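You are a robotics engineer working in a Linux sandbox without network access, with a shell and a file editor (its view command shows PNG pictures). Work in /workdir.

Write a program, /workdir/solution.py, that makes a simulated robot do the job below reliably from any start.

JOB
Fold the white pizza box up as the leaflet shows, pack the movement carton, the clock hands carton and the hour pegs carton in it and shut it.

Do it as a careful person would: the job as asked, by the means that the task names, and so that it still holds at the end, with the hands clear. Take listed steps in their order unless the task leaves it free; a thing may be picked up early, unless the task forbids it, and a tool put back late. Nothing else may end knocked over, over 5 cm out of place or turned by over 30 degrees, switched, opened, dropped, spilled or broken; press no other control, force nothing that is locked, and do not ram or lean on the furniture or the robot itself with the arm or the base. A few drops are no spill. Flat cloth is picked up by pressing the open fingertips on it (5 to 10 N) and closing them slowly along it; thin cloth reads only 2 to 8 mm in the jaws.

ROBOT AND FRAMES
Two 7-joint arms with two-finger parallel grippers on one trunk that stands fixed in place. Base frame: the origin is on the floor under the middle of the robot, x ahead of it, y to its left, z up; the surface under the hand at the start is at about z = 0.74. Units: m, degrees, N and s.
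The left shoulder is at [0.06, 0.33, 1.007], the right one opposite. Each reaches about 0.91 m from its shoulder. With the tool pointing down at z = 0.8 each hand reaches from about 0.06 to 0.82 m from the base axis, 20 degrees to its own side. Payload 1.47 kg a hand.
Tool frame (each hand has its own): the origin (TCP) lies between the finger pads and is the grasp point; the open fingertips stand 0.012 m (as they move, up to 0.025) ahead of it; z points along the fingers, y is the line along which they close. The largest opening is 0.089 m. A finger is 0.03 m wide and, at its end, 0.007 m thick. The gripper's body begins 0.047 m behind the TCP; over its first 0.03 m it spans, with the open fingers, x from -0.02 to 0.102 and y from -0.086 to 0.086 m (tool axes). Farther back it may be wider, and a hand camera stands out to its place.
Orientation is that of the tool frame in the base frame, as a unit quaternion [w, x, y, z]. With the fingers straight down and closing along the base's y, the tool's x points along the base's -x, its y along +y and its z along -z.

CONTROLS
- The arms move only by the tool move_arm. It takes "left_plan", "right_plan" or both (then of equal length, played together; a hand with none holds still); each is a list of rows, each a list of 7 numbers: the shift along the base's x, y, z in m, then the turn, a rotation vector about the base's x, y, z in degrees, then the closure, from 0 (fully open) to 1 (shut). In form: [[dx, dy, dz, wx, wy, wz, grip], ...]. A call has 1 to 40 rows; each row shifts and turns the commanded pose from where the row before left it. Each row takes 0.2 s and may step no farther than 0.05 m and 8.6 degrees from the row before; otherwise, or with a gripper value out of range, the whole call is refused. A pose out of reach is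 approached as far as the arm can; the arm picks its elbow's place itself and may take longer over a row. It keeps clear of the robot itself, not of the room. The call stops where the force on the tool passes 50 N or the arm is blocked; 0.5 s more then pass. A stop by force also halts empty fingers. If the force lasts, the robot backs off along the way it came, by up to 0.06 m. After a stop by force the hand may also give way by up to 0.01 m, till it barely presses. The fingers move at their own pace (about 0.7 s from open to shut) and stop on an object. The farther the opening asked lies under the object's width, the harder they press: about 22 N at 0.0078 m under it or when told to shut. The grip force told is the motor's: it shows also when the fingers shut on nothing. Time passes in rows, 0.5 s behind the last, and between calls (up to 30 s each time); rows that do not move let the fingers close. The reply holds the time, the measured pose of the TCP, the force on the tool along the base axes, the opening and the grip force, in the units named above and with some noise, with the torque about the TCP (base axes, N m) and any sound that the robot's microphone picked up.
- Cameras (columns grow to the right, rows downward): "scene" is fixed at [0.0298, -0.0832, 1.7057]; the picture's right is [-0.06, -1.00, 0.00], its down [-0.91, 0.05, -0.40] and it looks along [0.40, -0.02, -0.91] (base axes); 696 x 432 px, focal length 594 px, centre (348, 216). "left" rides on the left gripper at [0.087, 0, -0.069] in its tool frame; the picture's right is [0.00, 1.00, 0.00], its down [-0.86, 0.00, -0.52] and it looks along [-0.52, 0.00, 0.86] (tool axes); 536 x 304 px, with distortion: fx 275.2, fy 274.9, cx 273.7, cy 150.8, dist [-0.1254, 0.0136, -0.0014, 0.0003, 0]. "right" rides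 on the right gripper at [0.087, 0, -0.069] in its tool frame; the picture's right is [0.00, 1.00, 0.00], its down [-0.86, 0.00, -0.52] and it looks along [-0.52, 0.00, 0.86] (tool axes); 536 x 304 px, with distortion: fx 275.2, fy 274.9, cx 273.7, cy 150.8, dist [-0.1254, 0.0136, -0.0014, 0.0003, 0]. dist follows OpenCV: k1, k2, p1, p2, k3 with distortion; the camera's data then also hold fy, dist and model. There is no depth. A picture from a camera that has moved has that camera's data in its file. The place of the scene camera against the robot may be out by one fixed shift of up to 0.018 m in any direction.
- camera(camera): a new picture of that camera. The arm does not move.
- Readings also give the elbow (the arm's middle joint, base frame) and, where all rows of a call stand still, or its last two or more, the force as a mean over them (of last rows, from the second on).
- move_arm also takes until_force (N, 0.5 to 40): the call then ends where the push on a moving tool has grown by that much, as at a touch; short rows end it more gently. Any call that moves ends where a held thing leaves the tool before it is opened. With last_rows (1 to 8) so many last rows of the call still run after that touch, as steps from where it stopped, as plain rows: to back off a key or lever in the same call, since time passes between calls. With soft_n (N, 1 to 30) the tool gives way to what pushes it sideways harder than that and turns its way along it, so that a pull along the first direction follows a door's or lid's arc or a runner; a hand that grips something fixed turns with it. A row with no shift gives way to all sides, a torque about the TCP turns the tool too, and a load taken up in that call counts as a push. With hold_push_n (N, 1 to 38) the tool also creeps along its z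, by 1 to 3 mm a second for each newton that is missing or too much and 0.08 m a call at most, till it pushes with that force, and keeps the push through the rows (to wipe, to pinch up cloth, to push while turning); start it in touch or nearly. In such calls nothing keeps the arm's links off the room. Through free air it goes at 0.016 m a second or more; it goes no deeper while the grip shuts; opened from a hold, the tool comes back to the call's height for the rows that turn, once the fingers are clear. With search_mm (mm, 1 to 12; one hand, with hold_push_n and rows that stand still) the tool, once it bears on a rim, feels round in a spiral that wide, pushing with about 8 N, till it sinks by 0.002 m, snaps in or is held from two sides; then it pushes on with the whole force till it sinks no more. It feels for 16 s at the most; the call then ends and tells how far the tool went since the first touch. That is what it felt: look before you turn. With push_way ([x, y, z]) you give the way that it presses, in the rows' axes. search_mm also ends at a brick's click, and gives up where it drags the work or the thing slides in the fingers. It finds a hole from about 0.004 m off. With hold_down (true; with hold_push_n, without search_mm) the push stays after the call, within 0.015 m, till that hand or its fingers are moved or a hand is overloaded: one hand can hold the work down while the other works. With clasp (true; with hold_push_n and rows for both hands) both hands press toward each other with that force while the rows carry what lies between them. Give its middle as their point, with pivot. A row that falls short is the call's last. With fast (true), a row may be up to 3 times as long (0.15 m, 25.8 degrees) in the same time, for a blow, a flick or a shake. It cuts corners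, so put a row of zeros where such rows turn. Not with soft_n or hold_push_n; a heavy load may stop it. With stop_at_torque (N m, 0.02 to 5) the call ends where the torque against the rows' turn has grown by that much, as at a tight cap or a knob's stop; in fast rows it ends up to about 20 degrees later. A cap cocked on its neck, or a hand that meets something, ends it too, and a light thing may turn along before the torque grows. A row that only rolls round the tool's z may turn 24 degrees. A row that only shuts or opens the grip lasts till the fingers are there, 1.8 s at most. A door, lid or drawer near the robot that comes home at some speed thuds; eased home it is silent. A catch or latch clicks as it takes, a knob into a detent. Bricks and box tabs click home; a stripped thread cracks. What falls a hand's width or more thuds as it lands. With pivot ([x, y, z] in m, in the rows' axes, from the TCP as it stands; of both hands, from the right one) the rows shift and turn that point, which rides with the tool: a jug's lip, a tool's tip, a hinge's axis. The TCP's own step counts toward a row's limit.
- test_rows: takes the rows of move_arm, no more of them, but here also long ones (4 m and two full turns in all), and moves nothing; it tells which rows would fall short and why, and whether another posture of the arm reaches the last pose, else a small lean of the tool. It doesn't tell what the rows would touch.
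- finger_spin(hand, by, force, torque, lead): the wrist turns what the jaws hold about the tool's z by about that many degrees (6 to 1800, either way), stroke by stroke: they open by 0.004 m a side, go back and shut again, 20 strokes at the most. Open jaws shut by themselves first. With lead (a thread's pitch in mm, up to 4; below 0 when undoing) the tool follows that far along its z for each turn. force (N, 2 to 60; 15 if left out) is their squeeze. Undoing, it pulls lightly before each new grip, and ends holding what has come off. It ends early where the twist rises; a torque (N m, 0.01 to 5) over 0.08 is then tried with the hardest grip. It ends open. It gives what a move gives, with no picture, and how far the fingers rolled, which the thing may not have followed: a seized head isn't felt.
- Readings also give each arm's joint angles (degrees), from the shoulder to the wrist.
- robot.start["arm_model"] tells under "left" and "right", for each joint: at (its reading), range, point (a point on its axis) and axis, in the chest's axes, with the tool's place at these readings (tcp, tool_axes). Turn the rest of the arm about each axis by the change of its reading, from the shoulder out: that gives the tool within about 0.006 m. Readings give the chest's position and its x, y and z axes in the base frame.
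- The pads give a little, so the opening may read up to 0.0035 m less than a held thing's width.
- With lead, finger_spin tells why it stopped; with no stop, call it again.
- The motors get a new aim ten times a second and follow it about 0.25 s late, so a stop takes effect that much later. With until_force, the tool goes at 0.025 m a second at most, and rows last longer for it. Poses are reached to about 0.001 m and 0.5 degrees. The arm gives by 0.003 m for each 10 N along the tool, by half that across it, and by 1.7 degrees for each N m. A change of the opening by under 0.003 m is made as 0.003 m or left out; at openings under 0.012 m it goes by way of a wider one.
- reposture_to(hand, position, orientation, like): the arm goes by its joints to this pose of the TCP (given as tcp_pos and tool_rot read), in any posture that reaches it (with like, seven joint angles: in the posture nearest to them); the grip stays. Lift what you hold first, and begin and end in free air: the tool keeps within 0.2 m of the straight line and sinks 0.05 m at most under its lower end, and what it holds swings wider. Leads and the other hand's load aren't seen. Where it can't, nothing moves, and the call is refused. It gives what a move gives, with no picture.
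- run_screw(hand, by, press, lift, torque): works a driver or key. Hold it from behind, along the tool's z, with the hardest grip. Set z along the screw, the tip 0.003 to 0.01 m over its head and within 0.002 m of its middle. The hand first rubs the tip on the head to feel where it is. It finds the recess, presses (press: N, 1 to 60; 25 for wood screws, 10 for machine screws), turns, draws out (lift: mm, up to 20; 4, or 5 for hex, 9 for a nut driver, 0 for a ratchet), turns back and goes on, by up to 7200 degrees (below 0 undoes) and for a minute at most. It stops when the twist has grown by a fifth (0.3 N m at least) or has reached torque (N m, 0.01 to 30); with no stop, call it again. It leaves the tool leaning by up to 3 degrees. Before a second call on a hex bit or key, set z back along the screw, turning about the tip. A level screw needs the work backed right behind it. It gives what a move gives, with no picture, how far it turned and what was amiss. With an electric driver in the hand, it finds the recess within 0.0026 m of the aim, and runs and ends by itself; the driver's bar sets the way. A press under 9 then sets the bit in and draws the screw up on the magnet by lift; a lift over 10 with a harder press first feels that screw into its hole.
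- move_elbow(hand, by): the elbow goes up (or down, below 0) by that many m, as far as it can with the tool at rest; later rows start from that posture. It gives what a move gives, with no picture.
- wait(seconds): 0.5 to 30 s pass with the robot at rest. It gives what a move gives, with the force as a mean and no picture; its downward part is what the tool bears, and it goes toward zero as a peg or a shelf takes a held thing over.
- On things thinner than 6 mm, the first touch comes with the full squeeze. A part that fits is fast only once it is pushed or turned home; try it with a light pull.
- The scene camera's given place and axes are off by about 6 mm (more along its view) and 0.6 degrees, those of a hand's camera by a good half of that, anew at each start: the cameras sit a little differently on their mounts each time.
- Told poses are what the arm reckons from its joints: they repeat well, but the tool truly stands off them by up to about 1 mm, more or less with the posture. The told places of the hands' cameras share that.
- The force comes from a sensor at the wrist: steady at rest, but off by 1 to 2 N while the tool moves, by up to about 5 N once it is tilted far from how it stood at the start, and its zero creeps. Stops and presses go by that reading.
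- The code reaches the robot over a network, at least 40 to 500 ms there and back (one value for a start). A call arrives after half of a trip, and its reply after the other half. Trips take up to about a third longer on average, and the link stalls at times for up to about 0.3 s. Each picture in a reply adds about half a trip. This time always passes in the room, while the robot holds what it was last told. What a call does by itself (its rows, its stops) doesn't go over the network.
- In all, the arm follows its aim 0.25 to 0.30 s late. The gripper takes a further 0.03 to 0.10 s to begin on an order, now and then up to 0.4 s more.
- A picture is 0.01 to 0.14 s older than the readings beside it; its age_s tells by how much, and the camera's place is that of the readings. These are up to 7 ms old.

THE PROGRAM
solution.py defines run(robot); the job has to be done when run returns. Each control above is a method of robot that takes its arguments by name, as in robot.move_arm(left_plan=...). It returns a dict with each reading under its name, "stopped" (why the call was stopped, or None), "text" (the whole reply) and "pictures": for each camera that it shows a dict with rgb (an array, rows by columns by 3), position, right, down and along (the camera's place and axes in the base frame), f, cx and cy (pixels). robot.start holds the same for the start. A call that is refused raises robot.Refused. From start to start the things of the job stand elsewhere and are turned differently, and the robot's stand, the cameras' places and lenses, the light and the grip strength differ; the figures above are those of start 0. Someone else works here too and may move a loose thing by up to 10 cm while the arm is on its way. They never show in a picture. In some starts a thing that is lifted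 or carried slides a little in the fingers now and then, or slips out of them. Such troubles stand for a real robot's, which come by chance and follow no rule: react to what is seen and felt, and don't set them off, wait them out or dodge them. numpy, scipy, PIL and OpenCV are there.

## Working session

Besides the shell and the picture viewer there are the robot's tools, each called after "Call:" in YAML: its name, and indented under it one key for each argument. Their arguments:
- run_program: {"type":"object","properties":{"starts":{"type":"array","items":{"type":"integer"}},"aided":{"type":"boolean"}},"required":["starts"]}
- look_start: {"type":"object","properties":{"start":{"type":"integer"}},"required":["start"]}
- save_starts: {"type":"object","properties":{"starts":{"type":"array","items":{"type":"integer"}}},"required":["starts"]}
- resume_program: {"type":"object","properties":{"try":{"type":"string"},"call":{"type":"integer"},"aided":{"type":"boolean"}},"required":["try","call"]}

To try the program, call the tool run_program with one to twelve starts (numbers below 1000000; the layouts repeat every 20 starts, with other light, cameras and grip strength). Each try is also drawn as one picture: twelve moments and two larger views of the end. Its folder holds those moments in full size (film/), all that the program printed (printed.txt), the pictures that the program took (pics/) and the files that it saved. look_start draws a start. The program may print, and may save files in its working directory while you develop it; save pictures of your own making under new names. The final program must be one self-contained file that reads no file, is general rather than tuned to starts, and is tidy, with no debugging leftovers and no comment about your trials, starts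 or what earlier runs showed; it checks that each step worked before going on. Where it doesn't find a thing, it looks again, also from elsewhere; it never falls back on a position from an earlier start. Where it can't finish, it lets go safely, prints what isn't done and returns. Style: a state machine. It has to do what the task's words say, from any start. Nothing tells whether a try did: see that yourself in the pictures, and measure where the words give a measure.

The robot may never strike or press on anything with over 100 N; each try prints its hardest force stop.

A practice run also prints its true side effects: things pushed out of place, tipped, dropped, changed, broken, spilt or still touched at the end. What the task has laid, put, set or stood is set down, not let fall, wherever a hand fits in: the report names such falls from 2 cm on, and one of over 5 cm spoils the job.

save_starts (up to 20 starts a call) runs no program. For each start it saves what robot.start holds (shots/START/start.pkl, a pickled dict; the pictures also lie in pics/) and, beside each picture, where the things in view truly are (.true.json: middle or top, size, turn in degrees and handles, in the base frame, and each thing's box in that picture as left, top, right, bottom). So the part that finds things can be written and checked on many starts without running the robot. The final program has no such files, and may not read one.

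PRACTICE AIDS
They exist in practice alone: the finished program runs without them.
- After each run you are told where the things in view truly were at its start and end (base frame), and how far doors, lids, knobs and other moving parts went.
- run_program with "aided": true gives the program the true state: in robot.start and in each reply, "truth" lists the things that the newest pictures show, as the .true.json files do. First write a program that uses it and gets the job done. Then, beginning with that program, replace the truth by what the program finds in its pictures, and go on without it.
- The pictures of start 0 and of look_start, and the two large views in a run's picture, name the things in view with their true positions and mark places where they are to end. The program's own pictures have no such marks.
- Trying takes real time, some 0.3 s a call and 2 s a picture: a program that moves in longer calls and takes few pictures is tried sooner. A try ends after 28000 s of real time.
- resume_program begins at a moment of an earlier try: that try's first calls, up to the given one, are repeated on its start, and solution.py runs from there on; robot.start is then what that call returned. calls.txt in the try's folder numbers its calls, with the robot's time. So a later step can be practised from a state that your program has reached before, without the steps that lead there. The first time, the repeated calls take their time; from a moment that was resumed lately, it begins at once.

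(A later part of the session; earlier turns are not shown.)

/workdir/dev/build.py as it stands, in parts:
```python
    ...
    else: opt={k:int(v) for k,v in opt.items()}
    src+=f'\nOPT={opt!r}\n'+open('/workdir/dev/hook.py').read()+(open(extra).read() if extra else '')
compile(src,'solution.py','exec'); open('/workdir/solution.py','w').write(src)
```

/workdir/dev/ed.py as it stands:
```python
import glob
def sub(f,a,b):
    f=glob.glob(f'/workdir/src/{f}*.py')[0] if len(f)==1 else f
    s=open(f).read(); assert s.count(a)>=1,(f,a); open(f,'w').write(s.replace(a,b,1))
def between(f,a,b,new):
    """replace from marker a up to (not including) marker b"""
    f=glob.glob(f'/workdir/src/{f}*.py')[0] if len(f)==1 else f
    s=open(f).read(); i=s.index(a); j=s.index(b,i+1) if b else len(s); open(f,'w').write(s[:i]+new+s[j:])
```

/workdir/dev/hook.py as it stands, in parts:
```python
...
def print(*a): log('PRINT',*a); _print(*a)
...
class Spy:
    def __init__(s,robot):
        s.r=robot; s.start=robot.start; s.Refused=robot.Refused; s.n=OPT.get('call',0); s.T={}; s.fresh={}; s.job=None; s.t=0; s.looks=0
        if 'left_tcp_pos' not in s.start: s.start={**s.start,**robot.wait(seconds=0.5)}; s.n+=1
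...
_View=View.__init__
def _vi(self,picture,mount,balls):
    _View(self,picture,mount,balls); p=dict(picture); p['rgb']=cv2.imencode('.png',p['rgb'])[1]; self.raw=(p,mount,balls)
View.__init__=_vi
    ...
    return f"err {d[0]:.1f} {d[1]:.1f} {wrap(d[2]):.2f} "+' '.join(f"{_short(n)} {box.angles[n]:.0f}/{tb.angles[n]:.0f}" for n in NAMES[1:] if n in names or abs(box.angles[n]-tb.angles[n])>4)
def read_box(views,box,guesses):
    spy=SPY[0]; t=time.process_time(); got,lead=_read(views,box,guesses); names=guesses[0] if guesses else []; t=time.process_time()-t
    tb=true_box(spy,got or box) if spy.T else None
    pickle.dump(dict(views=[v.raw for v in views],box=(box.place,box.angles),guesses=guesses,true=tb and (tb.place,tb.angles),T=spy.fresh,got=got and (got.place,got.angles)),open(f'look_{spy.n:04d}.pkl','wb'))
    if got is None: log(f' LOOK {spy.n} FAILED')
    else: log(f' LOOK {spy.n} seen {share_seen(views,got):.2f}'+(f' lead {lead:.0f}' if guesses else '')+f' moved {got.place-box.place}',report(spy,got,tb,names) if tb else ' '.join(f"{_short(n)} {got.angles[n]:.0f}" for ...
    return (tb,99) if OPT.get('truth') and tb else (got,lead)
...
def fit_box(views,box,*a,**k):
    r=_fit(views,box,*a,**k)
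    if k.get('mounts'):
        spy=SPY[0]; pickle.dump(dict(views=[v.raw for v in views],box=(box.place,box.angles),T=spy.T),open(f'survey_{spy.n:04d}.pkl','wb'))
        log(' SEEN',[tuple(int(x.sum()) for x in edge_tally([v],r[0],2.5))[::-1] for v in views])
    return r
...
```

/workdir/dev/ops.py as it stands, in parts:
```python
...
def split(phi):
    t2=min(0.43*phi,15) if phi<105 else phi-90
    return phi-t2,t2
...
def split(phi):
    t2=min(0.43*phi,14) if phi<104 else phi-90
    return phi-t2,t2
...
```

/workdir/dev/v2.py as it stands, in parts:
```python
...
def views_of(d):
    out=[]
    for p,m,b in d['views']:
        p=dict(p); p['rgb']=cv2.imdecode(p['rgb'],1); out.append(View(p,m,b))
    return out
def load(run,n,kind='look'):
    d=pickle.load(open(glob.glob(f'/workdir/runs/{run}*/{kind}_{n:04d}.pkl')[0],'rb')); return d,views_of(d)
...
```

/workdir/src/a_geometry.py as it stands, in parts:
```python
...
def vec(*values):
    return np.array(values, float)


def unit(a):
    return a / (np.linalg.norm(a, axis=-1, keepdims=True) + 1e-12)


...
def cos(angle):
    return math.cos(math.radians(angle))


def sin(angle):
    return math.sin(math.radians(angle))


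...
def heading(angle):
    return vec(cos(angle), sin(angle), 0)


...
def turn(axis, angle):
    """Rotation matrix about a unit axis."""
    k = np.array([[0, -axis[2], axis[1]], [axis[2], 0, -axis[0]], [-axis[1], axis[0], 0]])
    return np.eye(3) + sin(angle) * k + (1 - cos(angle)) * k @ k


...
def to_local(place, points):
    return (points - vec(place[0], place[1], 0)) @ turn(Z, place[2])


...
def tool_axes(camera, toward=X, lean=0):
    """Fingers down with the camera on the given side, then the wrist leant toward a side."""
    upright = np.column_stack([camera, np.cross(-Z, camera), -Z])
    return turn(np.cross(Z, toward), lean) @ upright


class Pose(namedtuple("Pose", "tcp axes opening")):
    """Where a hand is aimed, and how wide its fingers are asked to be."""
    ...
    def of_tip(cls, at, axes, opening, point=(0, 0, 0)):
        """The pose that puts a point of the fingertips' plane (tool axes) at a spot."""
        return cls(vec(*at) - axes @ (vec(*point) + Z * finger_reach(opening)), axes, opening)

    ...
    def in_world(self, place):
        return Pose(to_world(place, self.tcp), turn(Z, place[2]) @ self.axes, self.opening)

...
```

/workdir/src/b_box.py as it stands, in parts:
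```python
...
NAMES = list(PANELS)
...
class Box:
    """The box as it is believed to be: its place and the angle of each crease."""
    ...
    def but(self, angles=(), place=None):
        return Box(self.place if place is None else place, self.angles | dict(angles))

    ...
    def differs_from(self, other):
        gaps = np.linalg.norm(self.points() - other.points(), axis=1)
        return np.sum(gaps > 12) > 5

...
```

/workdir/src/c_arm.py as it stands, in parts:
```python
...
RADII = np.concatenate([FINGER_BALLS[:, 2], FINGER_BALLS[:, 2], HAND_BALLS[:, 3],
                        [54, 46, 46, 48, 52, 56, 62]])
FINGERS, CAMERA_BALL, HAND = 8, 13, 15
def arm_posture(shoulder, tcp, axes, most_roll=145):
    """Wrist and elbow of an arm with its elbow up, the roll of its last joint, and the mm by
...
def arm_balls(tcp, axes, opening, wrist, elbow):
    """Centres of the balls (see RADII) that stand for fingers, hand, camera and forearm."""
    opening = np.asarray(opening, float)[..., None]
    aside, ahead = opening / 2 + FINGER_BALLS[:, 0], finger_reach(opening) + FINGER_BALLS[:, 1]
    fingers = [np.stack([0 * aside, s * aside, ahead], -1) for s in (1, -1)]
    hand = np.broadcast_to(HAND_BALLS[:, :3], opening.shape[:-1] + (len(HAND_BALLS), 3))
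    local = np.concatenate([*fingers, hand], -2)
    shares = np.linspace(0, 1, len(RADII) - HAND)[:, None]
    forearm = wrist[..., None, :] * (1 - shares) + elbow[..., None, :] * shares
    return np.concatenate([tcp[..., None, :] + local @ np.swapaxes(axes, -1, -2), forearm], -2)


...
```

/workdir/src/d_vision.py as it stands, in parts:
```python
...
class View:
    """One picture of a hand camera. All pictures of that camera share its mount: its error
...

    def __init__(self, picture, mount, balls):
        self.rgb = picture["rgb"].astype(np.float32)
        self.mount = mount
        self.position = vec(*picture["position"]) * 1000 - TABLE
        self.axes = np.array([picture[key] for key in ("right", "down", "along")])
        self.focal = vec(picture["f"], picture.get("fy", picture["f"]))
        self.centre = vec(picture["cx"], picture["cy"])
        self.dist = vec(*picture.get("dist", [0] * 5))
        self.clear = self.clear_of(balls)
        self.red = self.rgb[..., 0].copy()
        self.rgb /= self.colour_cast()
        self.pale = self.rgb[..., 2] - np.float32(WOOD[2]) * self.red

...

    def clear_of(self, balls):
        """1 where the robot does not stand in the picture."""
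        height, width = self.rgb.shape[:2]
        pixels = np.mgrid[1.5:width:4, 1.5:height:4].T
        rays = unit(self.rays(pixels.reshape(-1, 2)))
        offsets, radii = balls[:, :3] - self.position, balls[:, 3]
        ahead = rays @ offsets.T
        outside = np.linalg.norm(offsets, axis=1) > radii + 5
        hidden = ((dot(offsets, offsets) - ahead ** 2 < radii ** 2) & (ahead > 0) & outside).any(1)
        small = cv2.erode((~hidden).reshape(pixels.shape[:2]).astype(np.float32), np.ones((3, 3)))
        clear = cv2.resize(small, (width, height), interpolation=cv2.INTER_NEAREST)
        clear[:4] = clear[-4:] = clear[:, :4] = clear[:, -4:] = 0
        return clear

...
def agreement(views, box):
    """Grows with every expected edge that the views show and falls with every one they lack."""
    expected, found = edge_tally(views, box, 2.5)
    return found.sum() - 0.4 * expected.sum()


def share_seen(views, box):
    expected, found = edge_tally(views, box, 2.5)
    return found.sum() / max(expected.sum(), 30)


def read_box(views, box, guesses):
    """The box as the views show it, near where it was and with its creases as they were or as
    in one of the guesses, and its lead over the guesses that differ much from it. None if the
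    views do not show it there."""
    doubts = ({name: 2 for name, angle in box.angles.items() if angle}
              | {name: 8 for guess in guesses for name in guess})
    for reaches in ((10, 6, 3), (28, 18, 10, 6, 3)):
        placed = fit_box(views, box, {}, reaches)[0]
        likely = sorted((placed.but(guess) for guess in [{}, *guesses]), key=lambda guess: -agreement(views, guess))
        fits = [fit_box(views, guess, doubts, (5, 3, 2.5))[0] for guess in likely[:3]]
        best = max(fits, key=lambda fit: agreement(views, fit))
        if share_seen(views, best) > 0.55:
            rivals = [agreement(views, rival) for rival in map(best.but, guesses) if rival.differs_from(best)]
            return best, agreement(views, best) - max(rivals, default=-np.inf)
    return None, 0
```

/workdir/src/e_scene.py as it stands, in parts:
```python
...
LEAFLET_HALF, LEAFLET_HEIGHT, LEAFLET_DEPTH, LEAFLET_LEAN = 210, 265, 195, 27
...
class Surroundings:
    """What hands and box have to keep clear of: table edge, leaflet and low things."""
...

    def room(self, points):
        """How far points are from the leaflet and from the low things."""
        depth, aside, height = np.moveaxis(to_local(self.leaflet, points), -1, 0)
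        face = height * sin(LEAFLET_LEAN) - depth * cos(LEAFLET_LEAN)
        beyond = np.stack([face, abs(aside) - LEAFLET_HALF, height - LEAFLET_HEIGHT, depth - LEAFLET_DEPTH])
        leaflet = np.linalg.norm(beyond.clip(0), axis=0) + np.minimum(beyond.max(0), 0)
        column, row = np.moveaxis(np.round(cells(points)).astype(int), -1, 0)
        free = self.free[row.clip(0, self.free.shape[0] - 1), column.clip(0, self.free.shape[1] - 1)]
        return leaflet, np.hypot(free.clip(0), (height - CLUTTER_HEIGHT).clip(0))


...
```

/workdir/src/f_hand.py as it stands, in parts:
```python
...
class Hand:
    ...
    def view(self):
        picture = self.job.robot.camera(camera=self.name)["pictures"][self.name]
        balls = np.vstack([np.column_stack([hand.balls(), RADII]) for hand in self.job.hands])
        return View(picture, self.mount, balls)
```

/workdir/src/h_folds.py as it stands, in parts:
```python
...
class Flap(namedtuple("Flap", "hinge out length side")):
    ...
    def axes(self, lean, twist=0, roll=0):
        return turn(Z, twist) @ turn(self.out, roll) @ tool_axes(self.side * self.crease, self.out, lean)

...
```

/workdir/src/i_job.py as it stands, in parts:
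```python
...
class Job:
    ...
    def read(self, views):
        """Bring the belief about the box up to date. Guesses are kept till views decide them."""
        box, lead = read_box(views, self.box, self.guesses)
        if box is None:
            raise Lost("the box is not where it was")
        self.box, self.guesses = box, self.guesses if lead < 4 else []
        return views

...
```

Call:
run_program:
  starts: [0]
  aided: true

```text
start 0: the program ran to its end; ended at 55 s after 262 calls; force stops 0; side effects: none; picture: runs/070_start0/film.png
truly, at the start (base frame, m): white pizza box middle [0.423, -0.136, 0.741], turned -174.0 degrees; movement carton middle [0.559, 0.179, 0.763], turned 100.0 degrees; white pizza box inside top [0.423, -0.138, 0.743], turned -174.0 degrees; clock hands carton middle [0.475, 0.163, 0.76], turned 100.0 degrees; hour pegs carton middle [0.401, 0.15, 0.761], turned 100.0 degrees; box folding leaflet middle [0.672, -0.198, 0.873], turned -84.0 degrees; white pizza box left side middle [0.543, -0.123, 0.741], turned to 0.0 degrees (shut 90.0, open 0.0); white pizza box left back ear middle [0.556, -0.238, 0.741], turned to 0.0 degrees (shut 90.0, open 0.0); white pizza box back wall middle [0.436, -0.252, 0.741], turned to -0.0 degrees (shut 90.0, open 0.0); white pizza box left front ear middle [0.53, -0.006, 0.741], turned to -0.0 degrees (shut 90.0, open 0.0); order goods board middle [0.48, 0.164, 0.746], turned 100.0 degrees; white pizza box front wall middle [0.41, -0.021, 0.741], turned to -0.0 degrees (shut 90.0, open 0.0); white pizza box left lid wing middle [0.559, -0.353, 0.741], turned to 0.0 degrees (shut 90.0, open 0.0); white pizza box wall top middle [0.407, 0.007, 0.741],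 turned to -0.0 degrees (shut 90.0, open 0.0); white pizza box lid middle [0.449, -0.362, 0.741], turned to 0.0 degrees (shut 90.0, open 0.0); white pizza box right side middle [0.303, -0.15, 0.741], turned to 0.0 degrees (shut 90.0, open 0.0)
truly, at the end (base frame, m): white pizza box middle [0.423, -0.136, 0.741], turned -174.0 degrees; movement carton middle [0.559, 0.179, 0.763], turned 100.0 degrees; white pizza box inside top [0.423, -0.138, 0.743], turned -174.0 degrees; clock hands carton middle [0.475, 0.163, 0.76], turned 100.0 degrees; hour pegs carton middle [0.401, 0.15, 0.761], turned 100.0 degrees; white pizza box back wall middle [0.436, -0.252, 0.741], turned to -0.0 degrees (shut 90.0, open 0.0); white pizza box right back ear middle [0.316, -0.265, 0.741], turned to 0.0 degrees (shut 90.0, open 0.0); order goods board middle [0.48, 0.164, 0.746], turned 100.0 degrees; white pizza box right side middle [0.303, -0.15, 0.741], turned to 0.0 degrees (shut 90.0, open 0.0); white pizza box lid middle [0.449, -0.362, 0.741], turned to 0.0 degrees (shut 90.0, open 0.0); white pizza box left back ear middle [0.556, -0.238, 0.741], turned to 0.0 degrees (shut 90.0, open 0.0); white pizza box right lid wing middle [0.339, -0.378, 0.741], turned to 0.0 degrees (shut 90.0, open 0.0); white pizza box left side middle [0.543, -0.123, 0.741], turned to 0.0 degrees (shut 90.0, open 0.0); white pizza box inner wall middle [0.404, 0.034, 0.741], turned to 0.0 degrees (shut 90.0, open 0.0); white pizza box left lid wing middle [0.559, -0.353, 0.741], turned to 0.0 degrees (shut 90.0, open 0.0); green cloth middle [0.482, 0.429, 0.757], its own corners [[0.441, 0.544, 0.741], [0.47, 0.453, 0.74], [0.598, 0.333, 0.741], [0.417, 0.393, 0.741]], 25% lying open
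truly, parts that move: white pizza box left side turns from 90 (shut) to 0 (open) degrees: 0 at the start, 0 to 0 on the way, 0 at the end; white pizza box left back ear turns from 90 (shut) to 0 (open) degrees: 0 at the start, 0 to 0 on the way, 0 at the end; white pizza box back wall turns from 90 (shut) to 0 (open) degrees: -0 at the start, -0 to -0 on the way, -0 at the end; white pizza box left front ear turns from 90 (shut) to 0 (open) degrees: -0 at the start, -0 to -0 on the way, -0 at the end; white pizza box front wall turns from 90 (shut) to 0 (open) degrees: -0 at the start, -0 to -0 on the way, -0 at the end; white pizza box left lid wing turns from 90 (shut) to 0 (open) degrees: 0 at the start, 0 to 0 on the way, 0 at the end; white pizza box wall top turns from 90 (shut) to 0 (open) degrees: -0 at the start, -0 to -0 on the way, -0 at the end; white pizza box lid turns from 90 (shut) to 0 (open) degrees: 0 at the start, 0 to 0 on the way, 0 at the end
every row is in reach
every row is in reach
every row is in reach
119.51882147789001
```

```bash
cd /workdir; python3 - <<'EOF'
import pickle,collections
o=pickle.load(open('runs/070_start0/gaps.pkl','rb'))
c=collections.Counter(t[:150] for _,_,t in o)
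for k,v in c.most_common(12): print(v,repr(k))
EOF
```

```text
219 'every row is in reach'
4 'left hand would fall short: row 39, 40 (row 39: the arm would meet the other arm; short by 0.003 m and 0.0 degrees; another posture of the arm reaches'
3 'left hand would fall short: row 6, 7, 8, 9, 10, 11, 12, 13, 14, 15, 16, 17, 18, 19, 20, 21, 22, 23, 24, 25, 26, 27, 28, 29, 30, 31, 32, 33, 34, 35, 36'
3 'left hand would fall short: row 35, 36, 37, 38, 39, 40 (row 35: the arm would meet the other arm; short by 0.005 m and 0.0 degrees; another posture of'
3 'left hand would fall short: row 23, 24, 25, 26, 27, 28, 29, 30, 31, 32, 33, 34, 35, 36, 37, 38, 39, 40 (row 23: the arm would meet the other arm; shor'
2 'left hand would fall short: row 40 (row 40: the arm would meet the other arm; short by 0.006 m and 0.0 degrees; another posture of the arm reaches the'
2 'left hand would fall short: row 40 (row 40: the arm would meet the other arm; short by 0.004 m and 0.0 degrees; another posture of the arm reaches the'
2 'left hand would fall short: row 7, 8, 9, 10, 11, 12, 13, 14, 15, 16, 17, 18, 19, 20, 21, 22, 23, 24, 25, 26, 27, 28, 29, 30, 31, 32, 33, 34, 35, 36, 3'
2 'left hand would fall short: row 37, 38, 39, 40 (row 37: the arm would meet the other arm; short by 0.004 m and 0.0 degrees; another posture of the arm'
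2 'left hand would fall short: row 39, 40 (row 39: the arm would meet the other arm; short by 0.004 m and 0.0 degrees; another posture of the arm reaches'
2 'left hand would fall short: row 24, 25, 26, 27, 28, 29, 30, 31, 32, 33, 34, 35, 36, 37, 38, 39, 40 (row 24: the arm would meet the other arm; short by'
1 'left hand would fall short: row 37, 38, 39, 40 (row 37: the arm would meet the other arm; short by 0.005 m and 0.0 degrees; another posture of the arm'
```

```bash
cd /workdir; export OMP_NUM_THREADS=1; cat > /tmp/g.py <<'EOF'
exec(open('/workdir/dev/v2.py').read().split("if __name__")[0])
o=pickle.load(open('runs/070_start0/gaps.pkl','rb'))
def B(p,s):
    p=Pose(*p); w,e,roll,sl=arm_posture(vec(60,330*s,267),*p[:2]); return arm_balls(*p,w,e)
res=[]
for lp,r,t in o:
    m=re.search(r'\(row (\d+): ([^;]*);',t)
    if not m: continue
    k=int(m.group(1))-1
    a,b=B(lp[k],1),B(r,-1); G=np.linalg.norm(a[:,None]-b,axis=-1)-RADII[:,None]-RADII
    top=[(tuple(int(x) for x in np.unravel_index(j,G.shape)),int(G.ravel()[j])) for j in np.argsort(G.ravel())[:3]]
    res.append((G.min(),k+1,m.group(2)[-22:],t[:5],top,lp[k][2],r[2]))
for x in sorted(res,key=lambda x:-x[0]): print(round(x[0]),*x[1:])
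EOF
python3 /tmp/g.py; sed -n '143,144p' runs/069_start2/calls.txt; ls runs/069_start2
```

```text
80 7 uld meet the other arm left  [((11, 15), 79), ((12, 15), 82), ((12, 16), 86)] 0 0
80 7 uld meet the other arm left  [((13, 15), 79), ((13, 16), 85), ((9, 15), 98)] 0 0
80 6 uld meet the other arm left  [((13, 15), 79), ((12, 17), 86), ((14, 15), 87)] 0 80
70 6 uld meet the other arm left  [((12, 17), 70), ((12, 16), 76), ((12, 18), 82)] 0 0
59 6 uld meet the other arm left  [((12, 17), 58), ((13, 8), 62), ((12, 16), 65)] 0 0
55 15 uld meet the other arm left  [((3, 12), 54), ((2, 12), 60), ((8, 15), 63)] 80 0
43 20 uld meet the other arm left  [((12, 12), 42), ((12, 15), 45), ((12, 11), 60)] 0 80
37 23 uld meet the other arm left  [((8, 15), 37), ((12, 17), 41), ((12, 18), 47)] 0 80
35 23 uld meet the other arm left  [((12, 15), 34), ((12, 12), 36), ((8, 8), 39)] 0 0
33 24 uld meet the other arm left  [((11, 15), 32), ((12, 15), 33), ((8, 12), 38)] 0 80
31 24 uld meet the other arm left  [((12, 15), 31), ((8, 8), 52), ((12, 16), 52)] 0 80
31 23 uld meet the other arm left  [((9, 15), 30), ((9, 12), 44), ((9, 11), 46)] 0 0
13 31 uld meet the other arm left  [((12, 15), 13), ((12, 16), 29), ((11, 15), 38)] 0 80
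6 34 uld meet the other arm left  [((10, 12), 5), ((9, 12), 5), ((0, 8), 11)] 0 80
5 5 uld meet the other arm left  [((13, 15), 5), ((13, 16), 31), ((13, 12), 40)] 0 80
4 35 uld meet the other arm left  [((9, 11), 3), ((4, 9), 7), ((6, 10), 7)] 0 0
2 35 uld meet the other arm left  [((10, 12), 2), ((11, 12), 3), ((8, 12), 10)] 0 0
2 35 uld meet the other arm left  [((13, 11), 2), ((13, 12), 6), ((13, 10), 23)] 0 0
2 33 uld meet the other arm left  [((4, 7), 2), ((0, 7), 3), ((4, 6), 11)] 0 80
2 35 uld meet the other arm left  [((12, 15), 1), ((11, 15), 4), ((12, 16), 22)] 80 0
0 35 uld meet the other arm left  [((8, 12), 0), ((10, 12), 3), ((8, 11), 8)] 0 80
-1 38 uld meet the other arm left  [((5, 10), 0), ((7, 11), 0), ((13, 15), 2)] 80 80
-2 37 uld meet the other arm left  [((8, 12), -2), ((13, 11), -1), ((13, 10), 3)] 0 0
-3 37 uld meet the other arm left  [((8, 11), -3), ((8, 12), 2), ((2, 10), 5)] 0 0
-4 37 uld meet the other arm left  [((8, 12), -3), ((10, 12), 5), ((8, 11), 8)] 0 80
-4 37 uld meet the other arm left  [((13, 15), -4), ((13, 16), 19), ((14, 15), 32)] 0 0
-4 38 uld meet the other arm left  [((11, 12), -4), ((13, 10), 0), ((14, 12), 3)] 0 80
-7 39 uld meet the other arm left  [((8, 12), -6), ((8, 11), -5), ((10, 12), 6)] 0 0
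-8 39 uld meet the other arm left  [((13, 8), -7), ((12, 15), 5), ((12, 16), 11)] 80 0
-8 39 uld meet the other arm left  [((11, 15), -8), ((11, 12), -4), ((10, 15), -1)] 0 80
-8 39 uld meet the other arm left  [((12, 11), -8), ((12, 12), -8), ((14, 9), 6)] 80 0
-9 39 uld meet the other arm left  [((8, 11), -8), ((8, 12), -7), ((14, 12), 0)] 0 0
-9 39 uld meet the other arm left  [((8, 12), -8), ((2, 11), 9), ((3, 12), 10)] 0 0
-9 39 uld meet the other arm left  [((13, 11), -8), ((13, 12), 3), ((13, 10), 9)] 0 0
-9 39 uld meet the other arm left  [((12, 12), -9), ((11, 12), -8), ((10, 11), 14)] 0 80
-11 40 uld meet the other arm left  [((2, 13), -10), ((1, 13), -7), ((10, 12), -2)] 80 0
-11 40 uld meet the other arm left  [((13, 15), -10), ((13, 16), 14), ((14, 15), 28)] 0 80
-11 40 uld meet the other arm left  [((4, 13), -10), ((0, 13), -6), ((10, 12), 0)] 0 80
-11 40 uld meet the other arm left  [((8, 11), -11), ((8, 12), -10), ((10, 12), -3)] 0 80
-12 40 uld meet the other arm left  [((12, 12), -11), ((12, 11), 9), ((11, 11), 15)] 0 0
-12 40 uld meet the other arm left  [((8, 11), -11), ((3, 11), -6), ((8, 15), -5)] 80 0
143 347.6 s move_arm
144 349.2 s move_arm
calls.txt
carton_0020.pkl
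film
film.png
log.txt
look_0024.pkl
look_0029.pkl
look_0042.pkl
look_0044.pkl
look_0056.pkl
look_0062.pkl
look_0067.pkl
look_0079.pkl
look_0084.pkl
look_0096.pkl
look_0098.pkl
look_0112.pkl
look_0117.pkl
look_0122.pkl
look_0130.pkl
look_0135.pkl
look_0140.pkl
pics
printed.txt
solution.py
state_01.pkl
state_02.pkl
state_03.pkl
survey_0020.pkl
```

```bash
cd /workdir; export OMP_NUM_THREADS=1; cat > /tmp/g2.py <<'EOF'
exec(open('/workdir/dev/v2.py').read().split("if __name__")[0])
from scipy.optimize import differential_evolution
o=pickle.load(open('runs/070_start0/gaps.pkl','rb'))
def P(p,s):
    p=Pose(*p); sh=vec(60,330*s,267); w,e,roll,sl=arm_posture(sh,*p[:2]); return arm_balls(*p,w,e),w,e,unit(np.cross(Z,w-sh))
D=[]
for lp,r,t in o:
    m=re.search(r'\(row (\d+): ([^;]*);',t); k=int(m.group(1))-1 if m else 39
    if k<5: continue
    D.append((P(lp[k],1),P(r,-1),(2 if k<8 else 1) if m else 0))
place=vec(495.7,-291.7,8.3)
l=Pose.of_tip((-63.2,66.6,8.8),tool_axes(X),0).in_world(place); r=Pose.of_tip((-0.9,-50,3.1),tool_axes(heading(-60),heading(-150),12),0).in_world(place)
D.append((P(l,1),P(r,-1),1))
A=[np.array([d[i][j] for d in D]) for i in(0,1) for j in range(4)]; y=np.array([d[2] for d in D])
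def gaps(v):
    out=[]
    for b,w,e,ac in (A[:4],A[4:]):
        ex=np.stack([w+ac*v[0],w+(e-w)*0.17+ac*v[2],w+(e-w)*0.34+ac*v[4]],1)
        out.append(np.concatenate([b,ex],1))
    R=np.concatenate([RADII,[v[1],v[3],v[5]]])
    G=np.linalg.norm(out[0][:,:,None]-out[1][:,None],axis=-1)-R[:,None]-R
    return G.min((1,2))
def loss(v):
    g=gaps(v); return (g[y>0].clip(0)**2).sum()*3+((-g[y==0]-14).clip(0)**2).sum()*0.3+1e-3*np.sum(v**2)
r=differential_evolution(loss,[(-120,120),(20,70)]*3,seed=0,maxiter=60,popsize=12); print(r.x,r.fun)
g=gaps(r.x); print(np.sort(g[y>0])[::-1][:14]); print(np.percentile(g[y==0],[0,5,25,50]), g[-1])
EOF
python3 /tmp/g2.py
```

```text
[120.   20.   -0.   20.  120.   35.9] 6599.0687156319445
[18.   9.1  5.8  2.2  2.   2.   0.1 -2.4 -3.1 -3.1 -3.5 -4.2 -5.8 -5.8]
[-62.4 -37.1 -11.5 -10.9] -36.256728100030344
```

```bash
cd /workdir; export OMP_NUM_THREADS=1; sed -i 's/if k<5: continue/if k<8: continue/; s/\[(-120,120),(20,70)\]\*3/[(-70,70),(20,70)]*3/' /tmp/g2.py; python3 /tmp/g2.py; cat >> /tmp/g2.py <<'EOF'
for v in ([40,50,30,46,20,40],[50,45,0,20,0,20],[30,62,20,50,0,20]):
    g=gaps(v); print(v,np.sort(g[y>0])[::-1][:10],np.percentile(g[y==0],[0,5,25,50]), g[-1])
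EOF
python3 /tmp/g2.py | tail -3
```

```text
[70.  32.3  0.  20.  -0.  20. ] 5107.528817741485
[24.6  7.5  6.8  5.8  2.2  2.   2.   0.1 -2.4 -3.1 -3.5 -4.2 -5.1 -6.6]
[-51.7 -31.1 -11.3 -10.9] -8.518888108512371
[40, 50, 30, 46, 20, 40] [31.5 13.6  9.1  5.8  2.3  2.2  2.2  2.   2.   0.1] [-45.3 -30.  -11.4 -10.9] 2.2003559091320994
[50, 45, 0, 20, 0, 20] [28.  10.1  7.   5.8  2.2  2.   2.   0.1 -1.4 -2.4] [-49.2 -28.9 -11.4 -10.9] -2.3851456843770222
[30, 62, 20, 50, 0, 20] [28.2 10.3  5.8  4.6  2.2  2.   2.   0.1 -0.1 -0.8] [-48.  -32.1 -11.4 -10.9] -0.1402219827843112
```

```bash
cd /workdir/dev; export OMP_NUM_THREADS=1 OPENBLAS_NUM_THREADS=1; python3 - <<'EOF'
from ed import *
sub('c','''                        [54, 46, 46, 48, 52, 56, 62]])''','''                        [45, 54, 46, 46, 48, 52, 56, 62]])''')
sub('c','''fingers, hand, camera and forearm."""''','''fingers, hand, camera, wrist and forearm."""''')
sub('c','''    shares = np.linspace(0, 1, len(RADII) - HAND)[:, None]
''','''    motor = wrist + 50 * unit(np.cross(axes[..., 2], wrist - tcp))
    shares = np.linspace(0, 1, len(RADII) - HAND - 1)[:, None]
''')
sub('c','''np.swapaxes(axes, -1, -2), forearm], -2)''','''np.swapaxes(axes, -1, -2), motor[..., None, :], forearm], -2)''')
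# leaflet mask
sub('d','''    def __init__(self, picture, mount, balls):''','''    def __init__(self, picture, mount, balls, around=None):''')
sub('d','self.clear = self.clear_of(balls)','self.clear = self.clear_of(balls, around)')
sub('d','''    def clear_of(self, balls):
        """1 where the robot does not stand in the picture."""''','''    def clear_of(self, balls, around):
        """1 where neither the robot nor the leaflet stands in the picture."""''')
sub('d','''        small = cv2.erode(''','''        if around:
            hidden |= around.leaflet_hit(self.position, rays)
        small = cv2.erode(''')
sub('e','''    def room(self, points):''','''    def leaflet_hit(self, eye, rays):
        start, ways = to_local(self.leaflet, eye), rays @ turn(Z, self.leaflet[2])
        face = vec(-cos(LEAFLET_LEAN), 0, sin(LEAFLET_LEAN))
        far = -(start @ face) / (ways @ face - 1e-9)
        _, aside, height = (start + far[:, None] * ways).T
        return (far > 0) & (abs(aside) < LEAFLET_HALF) & (height > 0) & (height < LEAFLET_HEIGHT)

    def room(self, points):''')
sub('f','return View(picture, self.mount, balls)','return View(picture, self.mount, balls, self.job.around)')
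sub('/workdir/dev/hook.py','''def _vi(self,picture,mount,balls):
    _View(self,picture,mount,balls); p=dict(picture); p['rgb']=cv2.imencode('.png',p['rgb'])[1]; self.raw=(p,mount,balls)''','''def _vi(self,picture,mount,balls,around=None):
    _View(self,picture,mount,balls,around); p=dict(picture); p['rgb']=cv2.imencode('.png',p['rgb'])[1]; self.raw=(p,mount,balls,around and around.leaflet)''')
sub('/workdir/dev/v2.py','''    for p,m,b in d['views']:
        p=dict(p); p['rgb']=cv2.imdecode(p['rgb'],1); out.append(View(p,m,b))''','''    for p,m,b,*l in d['views']:
        a=None
        if l and l[0] is not None: a=Surroundings.__new__(Surroundings); a.leaflet=l[0]
        p=dict(p); p['rgb']=cv2.imdecode(p['rgb'],1); out.append(View(p,m,b,a))''')
between('d','def read_box(',None,'''def read_box(views, box, guesses):
    """The box as the views show it, near where it was and with its creases as they were or as
    in one of the guesses, and its lead over the guesses that differ much from it. None if the
    views do not show it there."""
    doubts = ({name: 3 for name, angle in box.angles.items() if angle}
              | {name: 8 for guess in guesses for name in guess})
    best, score = None, -np.inf
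    for drift, reaches, need in ((0.7, (3,), 0), (30, (10, 6, 3), 6), (30, (28, 18, 10, 6, 3), 6)):
        placed = fit_box(views, box, {}, reaches, drift)[0]
        start = placed if need else box
        likely = sorted((placed.but(guess) for guess in [{}, *guesses]), key=lambda guess: -agreement(views, guess))
        for guess in likely[:3]:
            fit = fit_box(views, start.but(guess.angles), doubts, (5, 3, 2.5), 2 if need else drift)[0]
            if agreement(views, fit) - need > score:
                best, score = fit, agreement(views, fit) - need
        if share_seen(views, best) > 0.85:
            break
    if share_seen(views, best) < 0.55:
        return None, 0
    rivals = [agreement(views, rival) for rival in map(best.but, guesses) if rival.differs_from(best)]
    return best, agreement(views, best) - max(rivals, default=-np.inf)
''')
EOF
cat > /workdir/dev/relook.py <<'EOF'
exec(open('/workdir/dev/v2.py').read().split("if __name__")[0])
import os
def short(n): return ''.join(w[0] for w in n.split())
# chain: belief is carried from look to look
for run in sys.argv[1:]:
  for d0 in sorted(glob.glob(f'/workdir/runs/{run}*')):
    print(d0); prev=None
    for f in sorted(glob.glob(d0+'/look_*.pkl')):
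        d=pickle.load(open(f,'rb')); vs=views_of(d); g=d['guesses']
        if g and 'side' in next(iter(g[0])) and len(g[0])==3:
            k=list(g[0]); g=[{k[0]:a,k[1]:e,k[2]:e} for a in range(0,121,4) for e in (0,-15,-30)]
        t=time.time(); b,lead=read_box(vs,prev or Box(*d['box']),g); t=time.time()-t
        if not d['true'] or b is None: print(f[-8:-4],'none'); continue
        tb=Box(*d['true']); old=d['got'][0]-tb.place if d['got'] else None; prev=b
        print(f[-8:-4],len(vs),f'{t:.1f}s seen {share_seen(vs,b):.2f} lead {lead:.0f} old',old,'new',b.place-tb.place,*(f'{short(n)} {b.angles[n]:.0f}/{tb.angles[n]:.0f}' for n in NAMES[1:] if abs(b.angles[n]-tb.angles[n])>3))
EOF
python3 relook.py 069_start2 069_start7; cd ..; sed -i 's/unit(np.cross(Z,w-sh))/unit(np.cross(p.axes[:,2],w-p.tcp))/' /tmp/g2.py; sed -i 's/^r=differential.*//; s/^g=gaps(r.x).*//; s/for v in (\[40.*/for v in ([0,1,0,1,0,1],):/' /tmp/g2.py; python3 /tmp/g2.py
```

```text
/workdir/runs/069_start2
0024 2 0.1s seen 0.91 lead inf old [0.2 0.  0.1] new [0.1 0.3 0. ]
0029 1 0.1s seen 0.96 lead inf old [ 0.4 -0.   0.1] new [0.3 2.  0.1]
0042 1 2.4s seen 0.85 lead 2 old [-2.8 -0.5  0.1] new [-1.   2.3 -0.2]
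0044 2 2.4s seen 0.86 lead 26 old [-0.4 -0.1 -0.2] new [-0.7  2.2 -0.2]
0056 1 1.4s seen 0.85 lead 12 old [-1.9 -0.9  0.2] new [-0.4  2.1 -0.1]
0062 2 0.5s seen 0.82 lead inf old [-1.2  0.1  0.2] new [-0.1  0.3  0.1]
0067 1 0.1s seen 0.88 lead inf old [-1.1  3.7  0.4] new [-0.6  1.   0.1]
0079 2 2.8s seen 0.86 lead 15 old [-1.5 -0.   0.1] new [-0.7 -0.   0.2]
0084 1 0.1s seen 0.96 lead inf old [-1.3  3.7  0.4] new [-0.9  1.8  0.3]
0096 1 1.2s seen 0.95 lead 4 old [1.2 4.3 0.1] new [0.6 2.  0.6]
0098 2 2.6s seen 0.91 lead 27 old [0.8 0.1 0.2] new [0.5 2.  0.4]
0112 1 1.3s seen 0.91 lead 9 old [1.2 4.9 0.2] new [0.9 2.4 0.3] ffe -30/-27
0117 2 0.7s seen 0.85 lead inf old [-1.  -1.2  0. ] new [0.6 0.9 0.3] ffe -30/-27
0122 1 0.1s seen 0.96 lead inf old [-0.4 -9.5  0. ] new [-0.1  0.7  0.2] ffe -30/-27
0130 none
0135 2 0.5s seen 0.80 lead inf old [-0.6 -1.  -0.1] new [-0.3 -1.1 -0. ] nfe -28/54
0140 1 0.2s seen 0.74 lead inf old [-0.8 -0.8  0.1] new [-0.7 -1.1  0.1] nfe -28/54
/workdir/runs/069_start7
0024 2 0.4s seen 0.85 lead inf old [-1.4  1.1 -0.2] new [-1.4  2.4  0.1]
0029 1 0.2s seen 0.85 lead inf old [0.3 0.7 0.1] new [-0.8  2.6 -0. ]
0042 1 1.2s seen 0.88 lead 12 old [-3.9  0.1 -0.2] new [-1.3  2.8 -0.2]
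0052 1 1.2s seen 0.89 lead 4 old [-2.1 -0.2 -0.1] new [-0.8  2.6 -0.2] nbe 0/-5
0064 1 1.9s seen 0.93 lead 5 old [-2.  -0.1 -0.1] new [-1.5  0.  -0.1]
0070 2 0.3s seen 0.92 lead inf old [-1.6  2.8  0.2] new [-1.5  2.8  0.3]
0081 2 0.3s seen 0.88 lead inf old [-1.2  2.6  0.4] new [-1.2  2.4  0.4]
[0, 1, 0, 1, 0, 1] [25.4 10.1  7.   5.8  2.2  2.   2.   0.1 -0.6 -1.5] [-47.6 -29.  -11.3 -10.9] -2.1460833307394296
```

```bash
cd /workdir/dev; export OMP_NUM_THREADS=1 OPENBLAS_NUM_THREADS=1; sed -i 's/((0.7, (3,), 0), (30, (10, 6, 3), 6), (30, (28, 18, 10, 6, 3), 6))/((1.6, (5, 3), 0), (30, (10, 6, 3), 5), (30, (28, 18, 10, 6, 3), 5))/' ../src/d_vision.py; python3 relook.py 069_start2 069_start7 | cut -c1-110
```

```text
/workdir/runs/069_start2
0024 2 0.2s seen 0.90 lead inf old [0.2 0.  0.1] new [0.2 0.1 0.1]
0029 1 0.1s seen 0.96 lead inf old [ 0.4 -0.   0.1] new [0.4 1.1 0.1]
0042 1 1.2s seen 0.98 lead 4 old [-2.8 -0.5  0.1] new [-1.   0.3 -0. ]
0044 2 2.4s seen 0.92 lead 29 old [-0.4 -0.1 -0.2] new [-0.5 -0.  -0.2]
0056 1 1.2s seen 0.93 lead 0 old [-1.9 -0.9  0.2] new [-1.7 -0.6  0.1]
0062 2 0.2s seen 0.85 lead inf old [-1.2  0.1  0.2] new [-0.9 -0.2  0.2]
0067 1 0.1s seen 0.93 lead inf old [-1.1  3.7  0.4] new [-1.   1.   0.4]
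0079 2 2.9s seen 0.87 lead 9 old [-1.5 -0.   0.1] new [-1.2 -0.1  0.3]
0084 1 0.1s seen 0.97 lead inf old [-1.3  3.7  0.4] new [-1.2  2.3  0.4]
0096 1 1.3s seen 0.94 lead 4 old [1.2 4.3 0.1] new [0.3 2.7 0.4]
0098 2 2.6s seen 0.93 lead 25 old [0.8 0.1 0.2] new [0.7 1.4 0.3]
0112 1 1.3s seen 0.88 lead 1 old [1.2 4.9 0.2] new [1.2 2.2 0.2] ffe -15/-27 fbe -17/-27
0117 2 0.2s seen 0.86 lead inf old [-1.  -1.2  0. ] new [ 0.  -0.1  0.2] ffe -15/-27 fbe -17/-27
0122 1 0.1s seen 0.94 lead inf old [-0.4 -9.5  0. ] new [-0.8 -0.1  0.2] ffe -15/-27 fbe -17/-27
0130 none
0135 2 0.5s seen 0.77 lead inf old [-0.6 -1.  -0.1] new [-0.5 -1.3 -0. ] ffe -15/-27 fbe -17/-27 nfe -27/54
0140 1 0.3s seen 0.71 lead inf old [-0.8 -0.8  0.1] new [-0.8 -1.3  0.1] ffe -15/-27 fbe -17/-27 nfe -27/54
/workdir/runs/069_start7
0024 2 0.3s seen 0.87 lead inf old [-1.4  1.1 -0.2] new [-1.4  1.  -0.2]
0029 1 0.1s seen 0.94 lead inf old [0.3 0.7 0.1] new [0.1 1.1 0. ]
0042 1 1.3s seen 0.90 lead 14 old [-3.9  0.1 -0.2] new [-0.6  0.8 -0.1]
0052 1 1.3s seen 0.93 lead 6 old [-2.1 -0.2 -0.1] new [-0.3  0.2 -0.1] nbe 0/-5
0064 1 1.2s seen 0.90 lead 2 old [-2.  -0.1 -0.1] new [-0.6  0.1 -0.1]
0070 2 0.2s seen 0.88 lead inf old [-1.6  2.8  0.2] new [-1.2  1.6  0.2]
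0081 2 0.2s seen 0.88 lead inf old [-1.2  2.6  0.4] new [-1.2  2.8  0.4]
```

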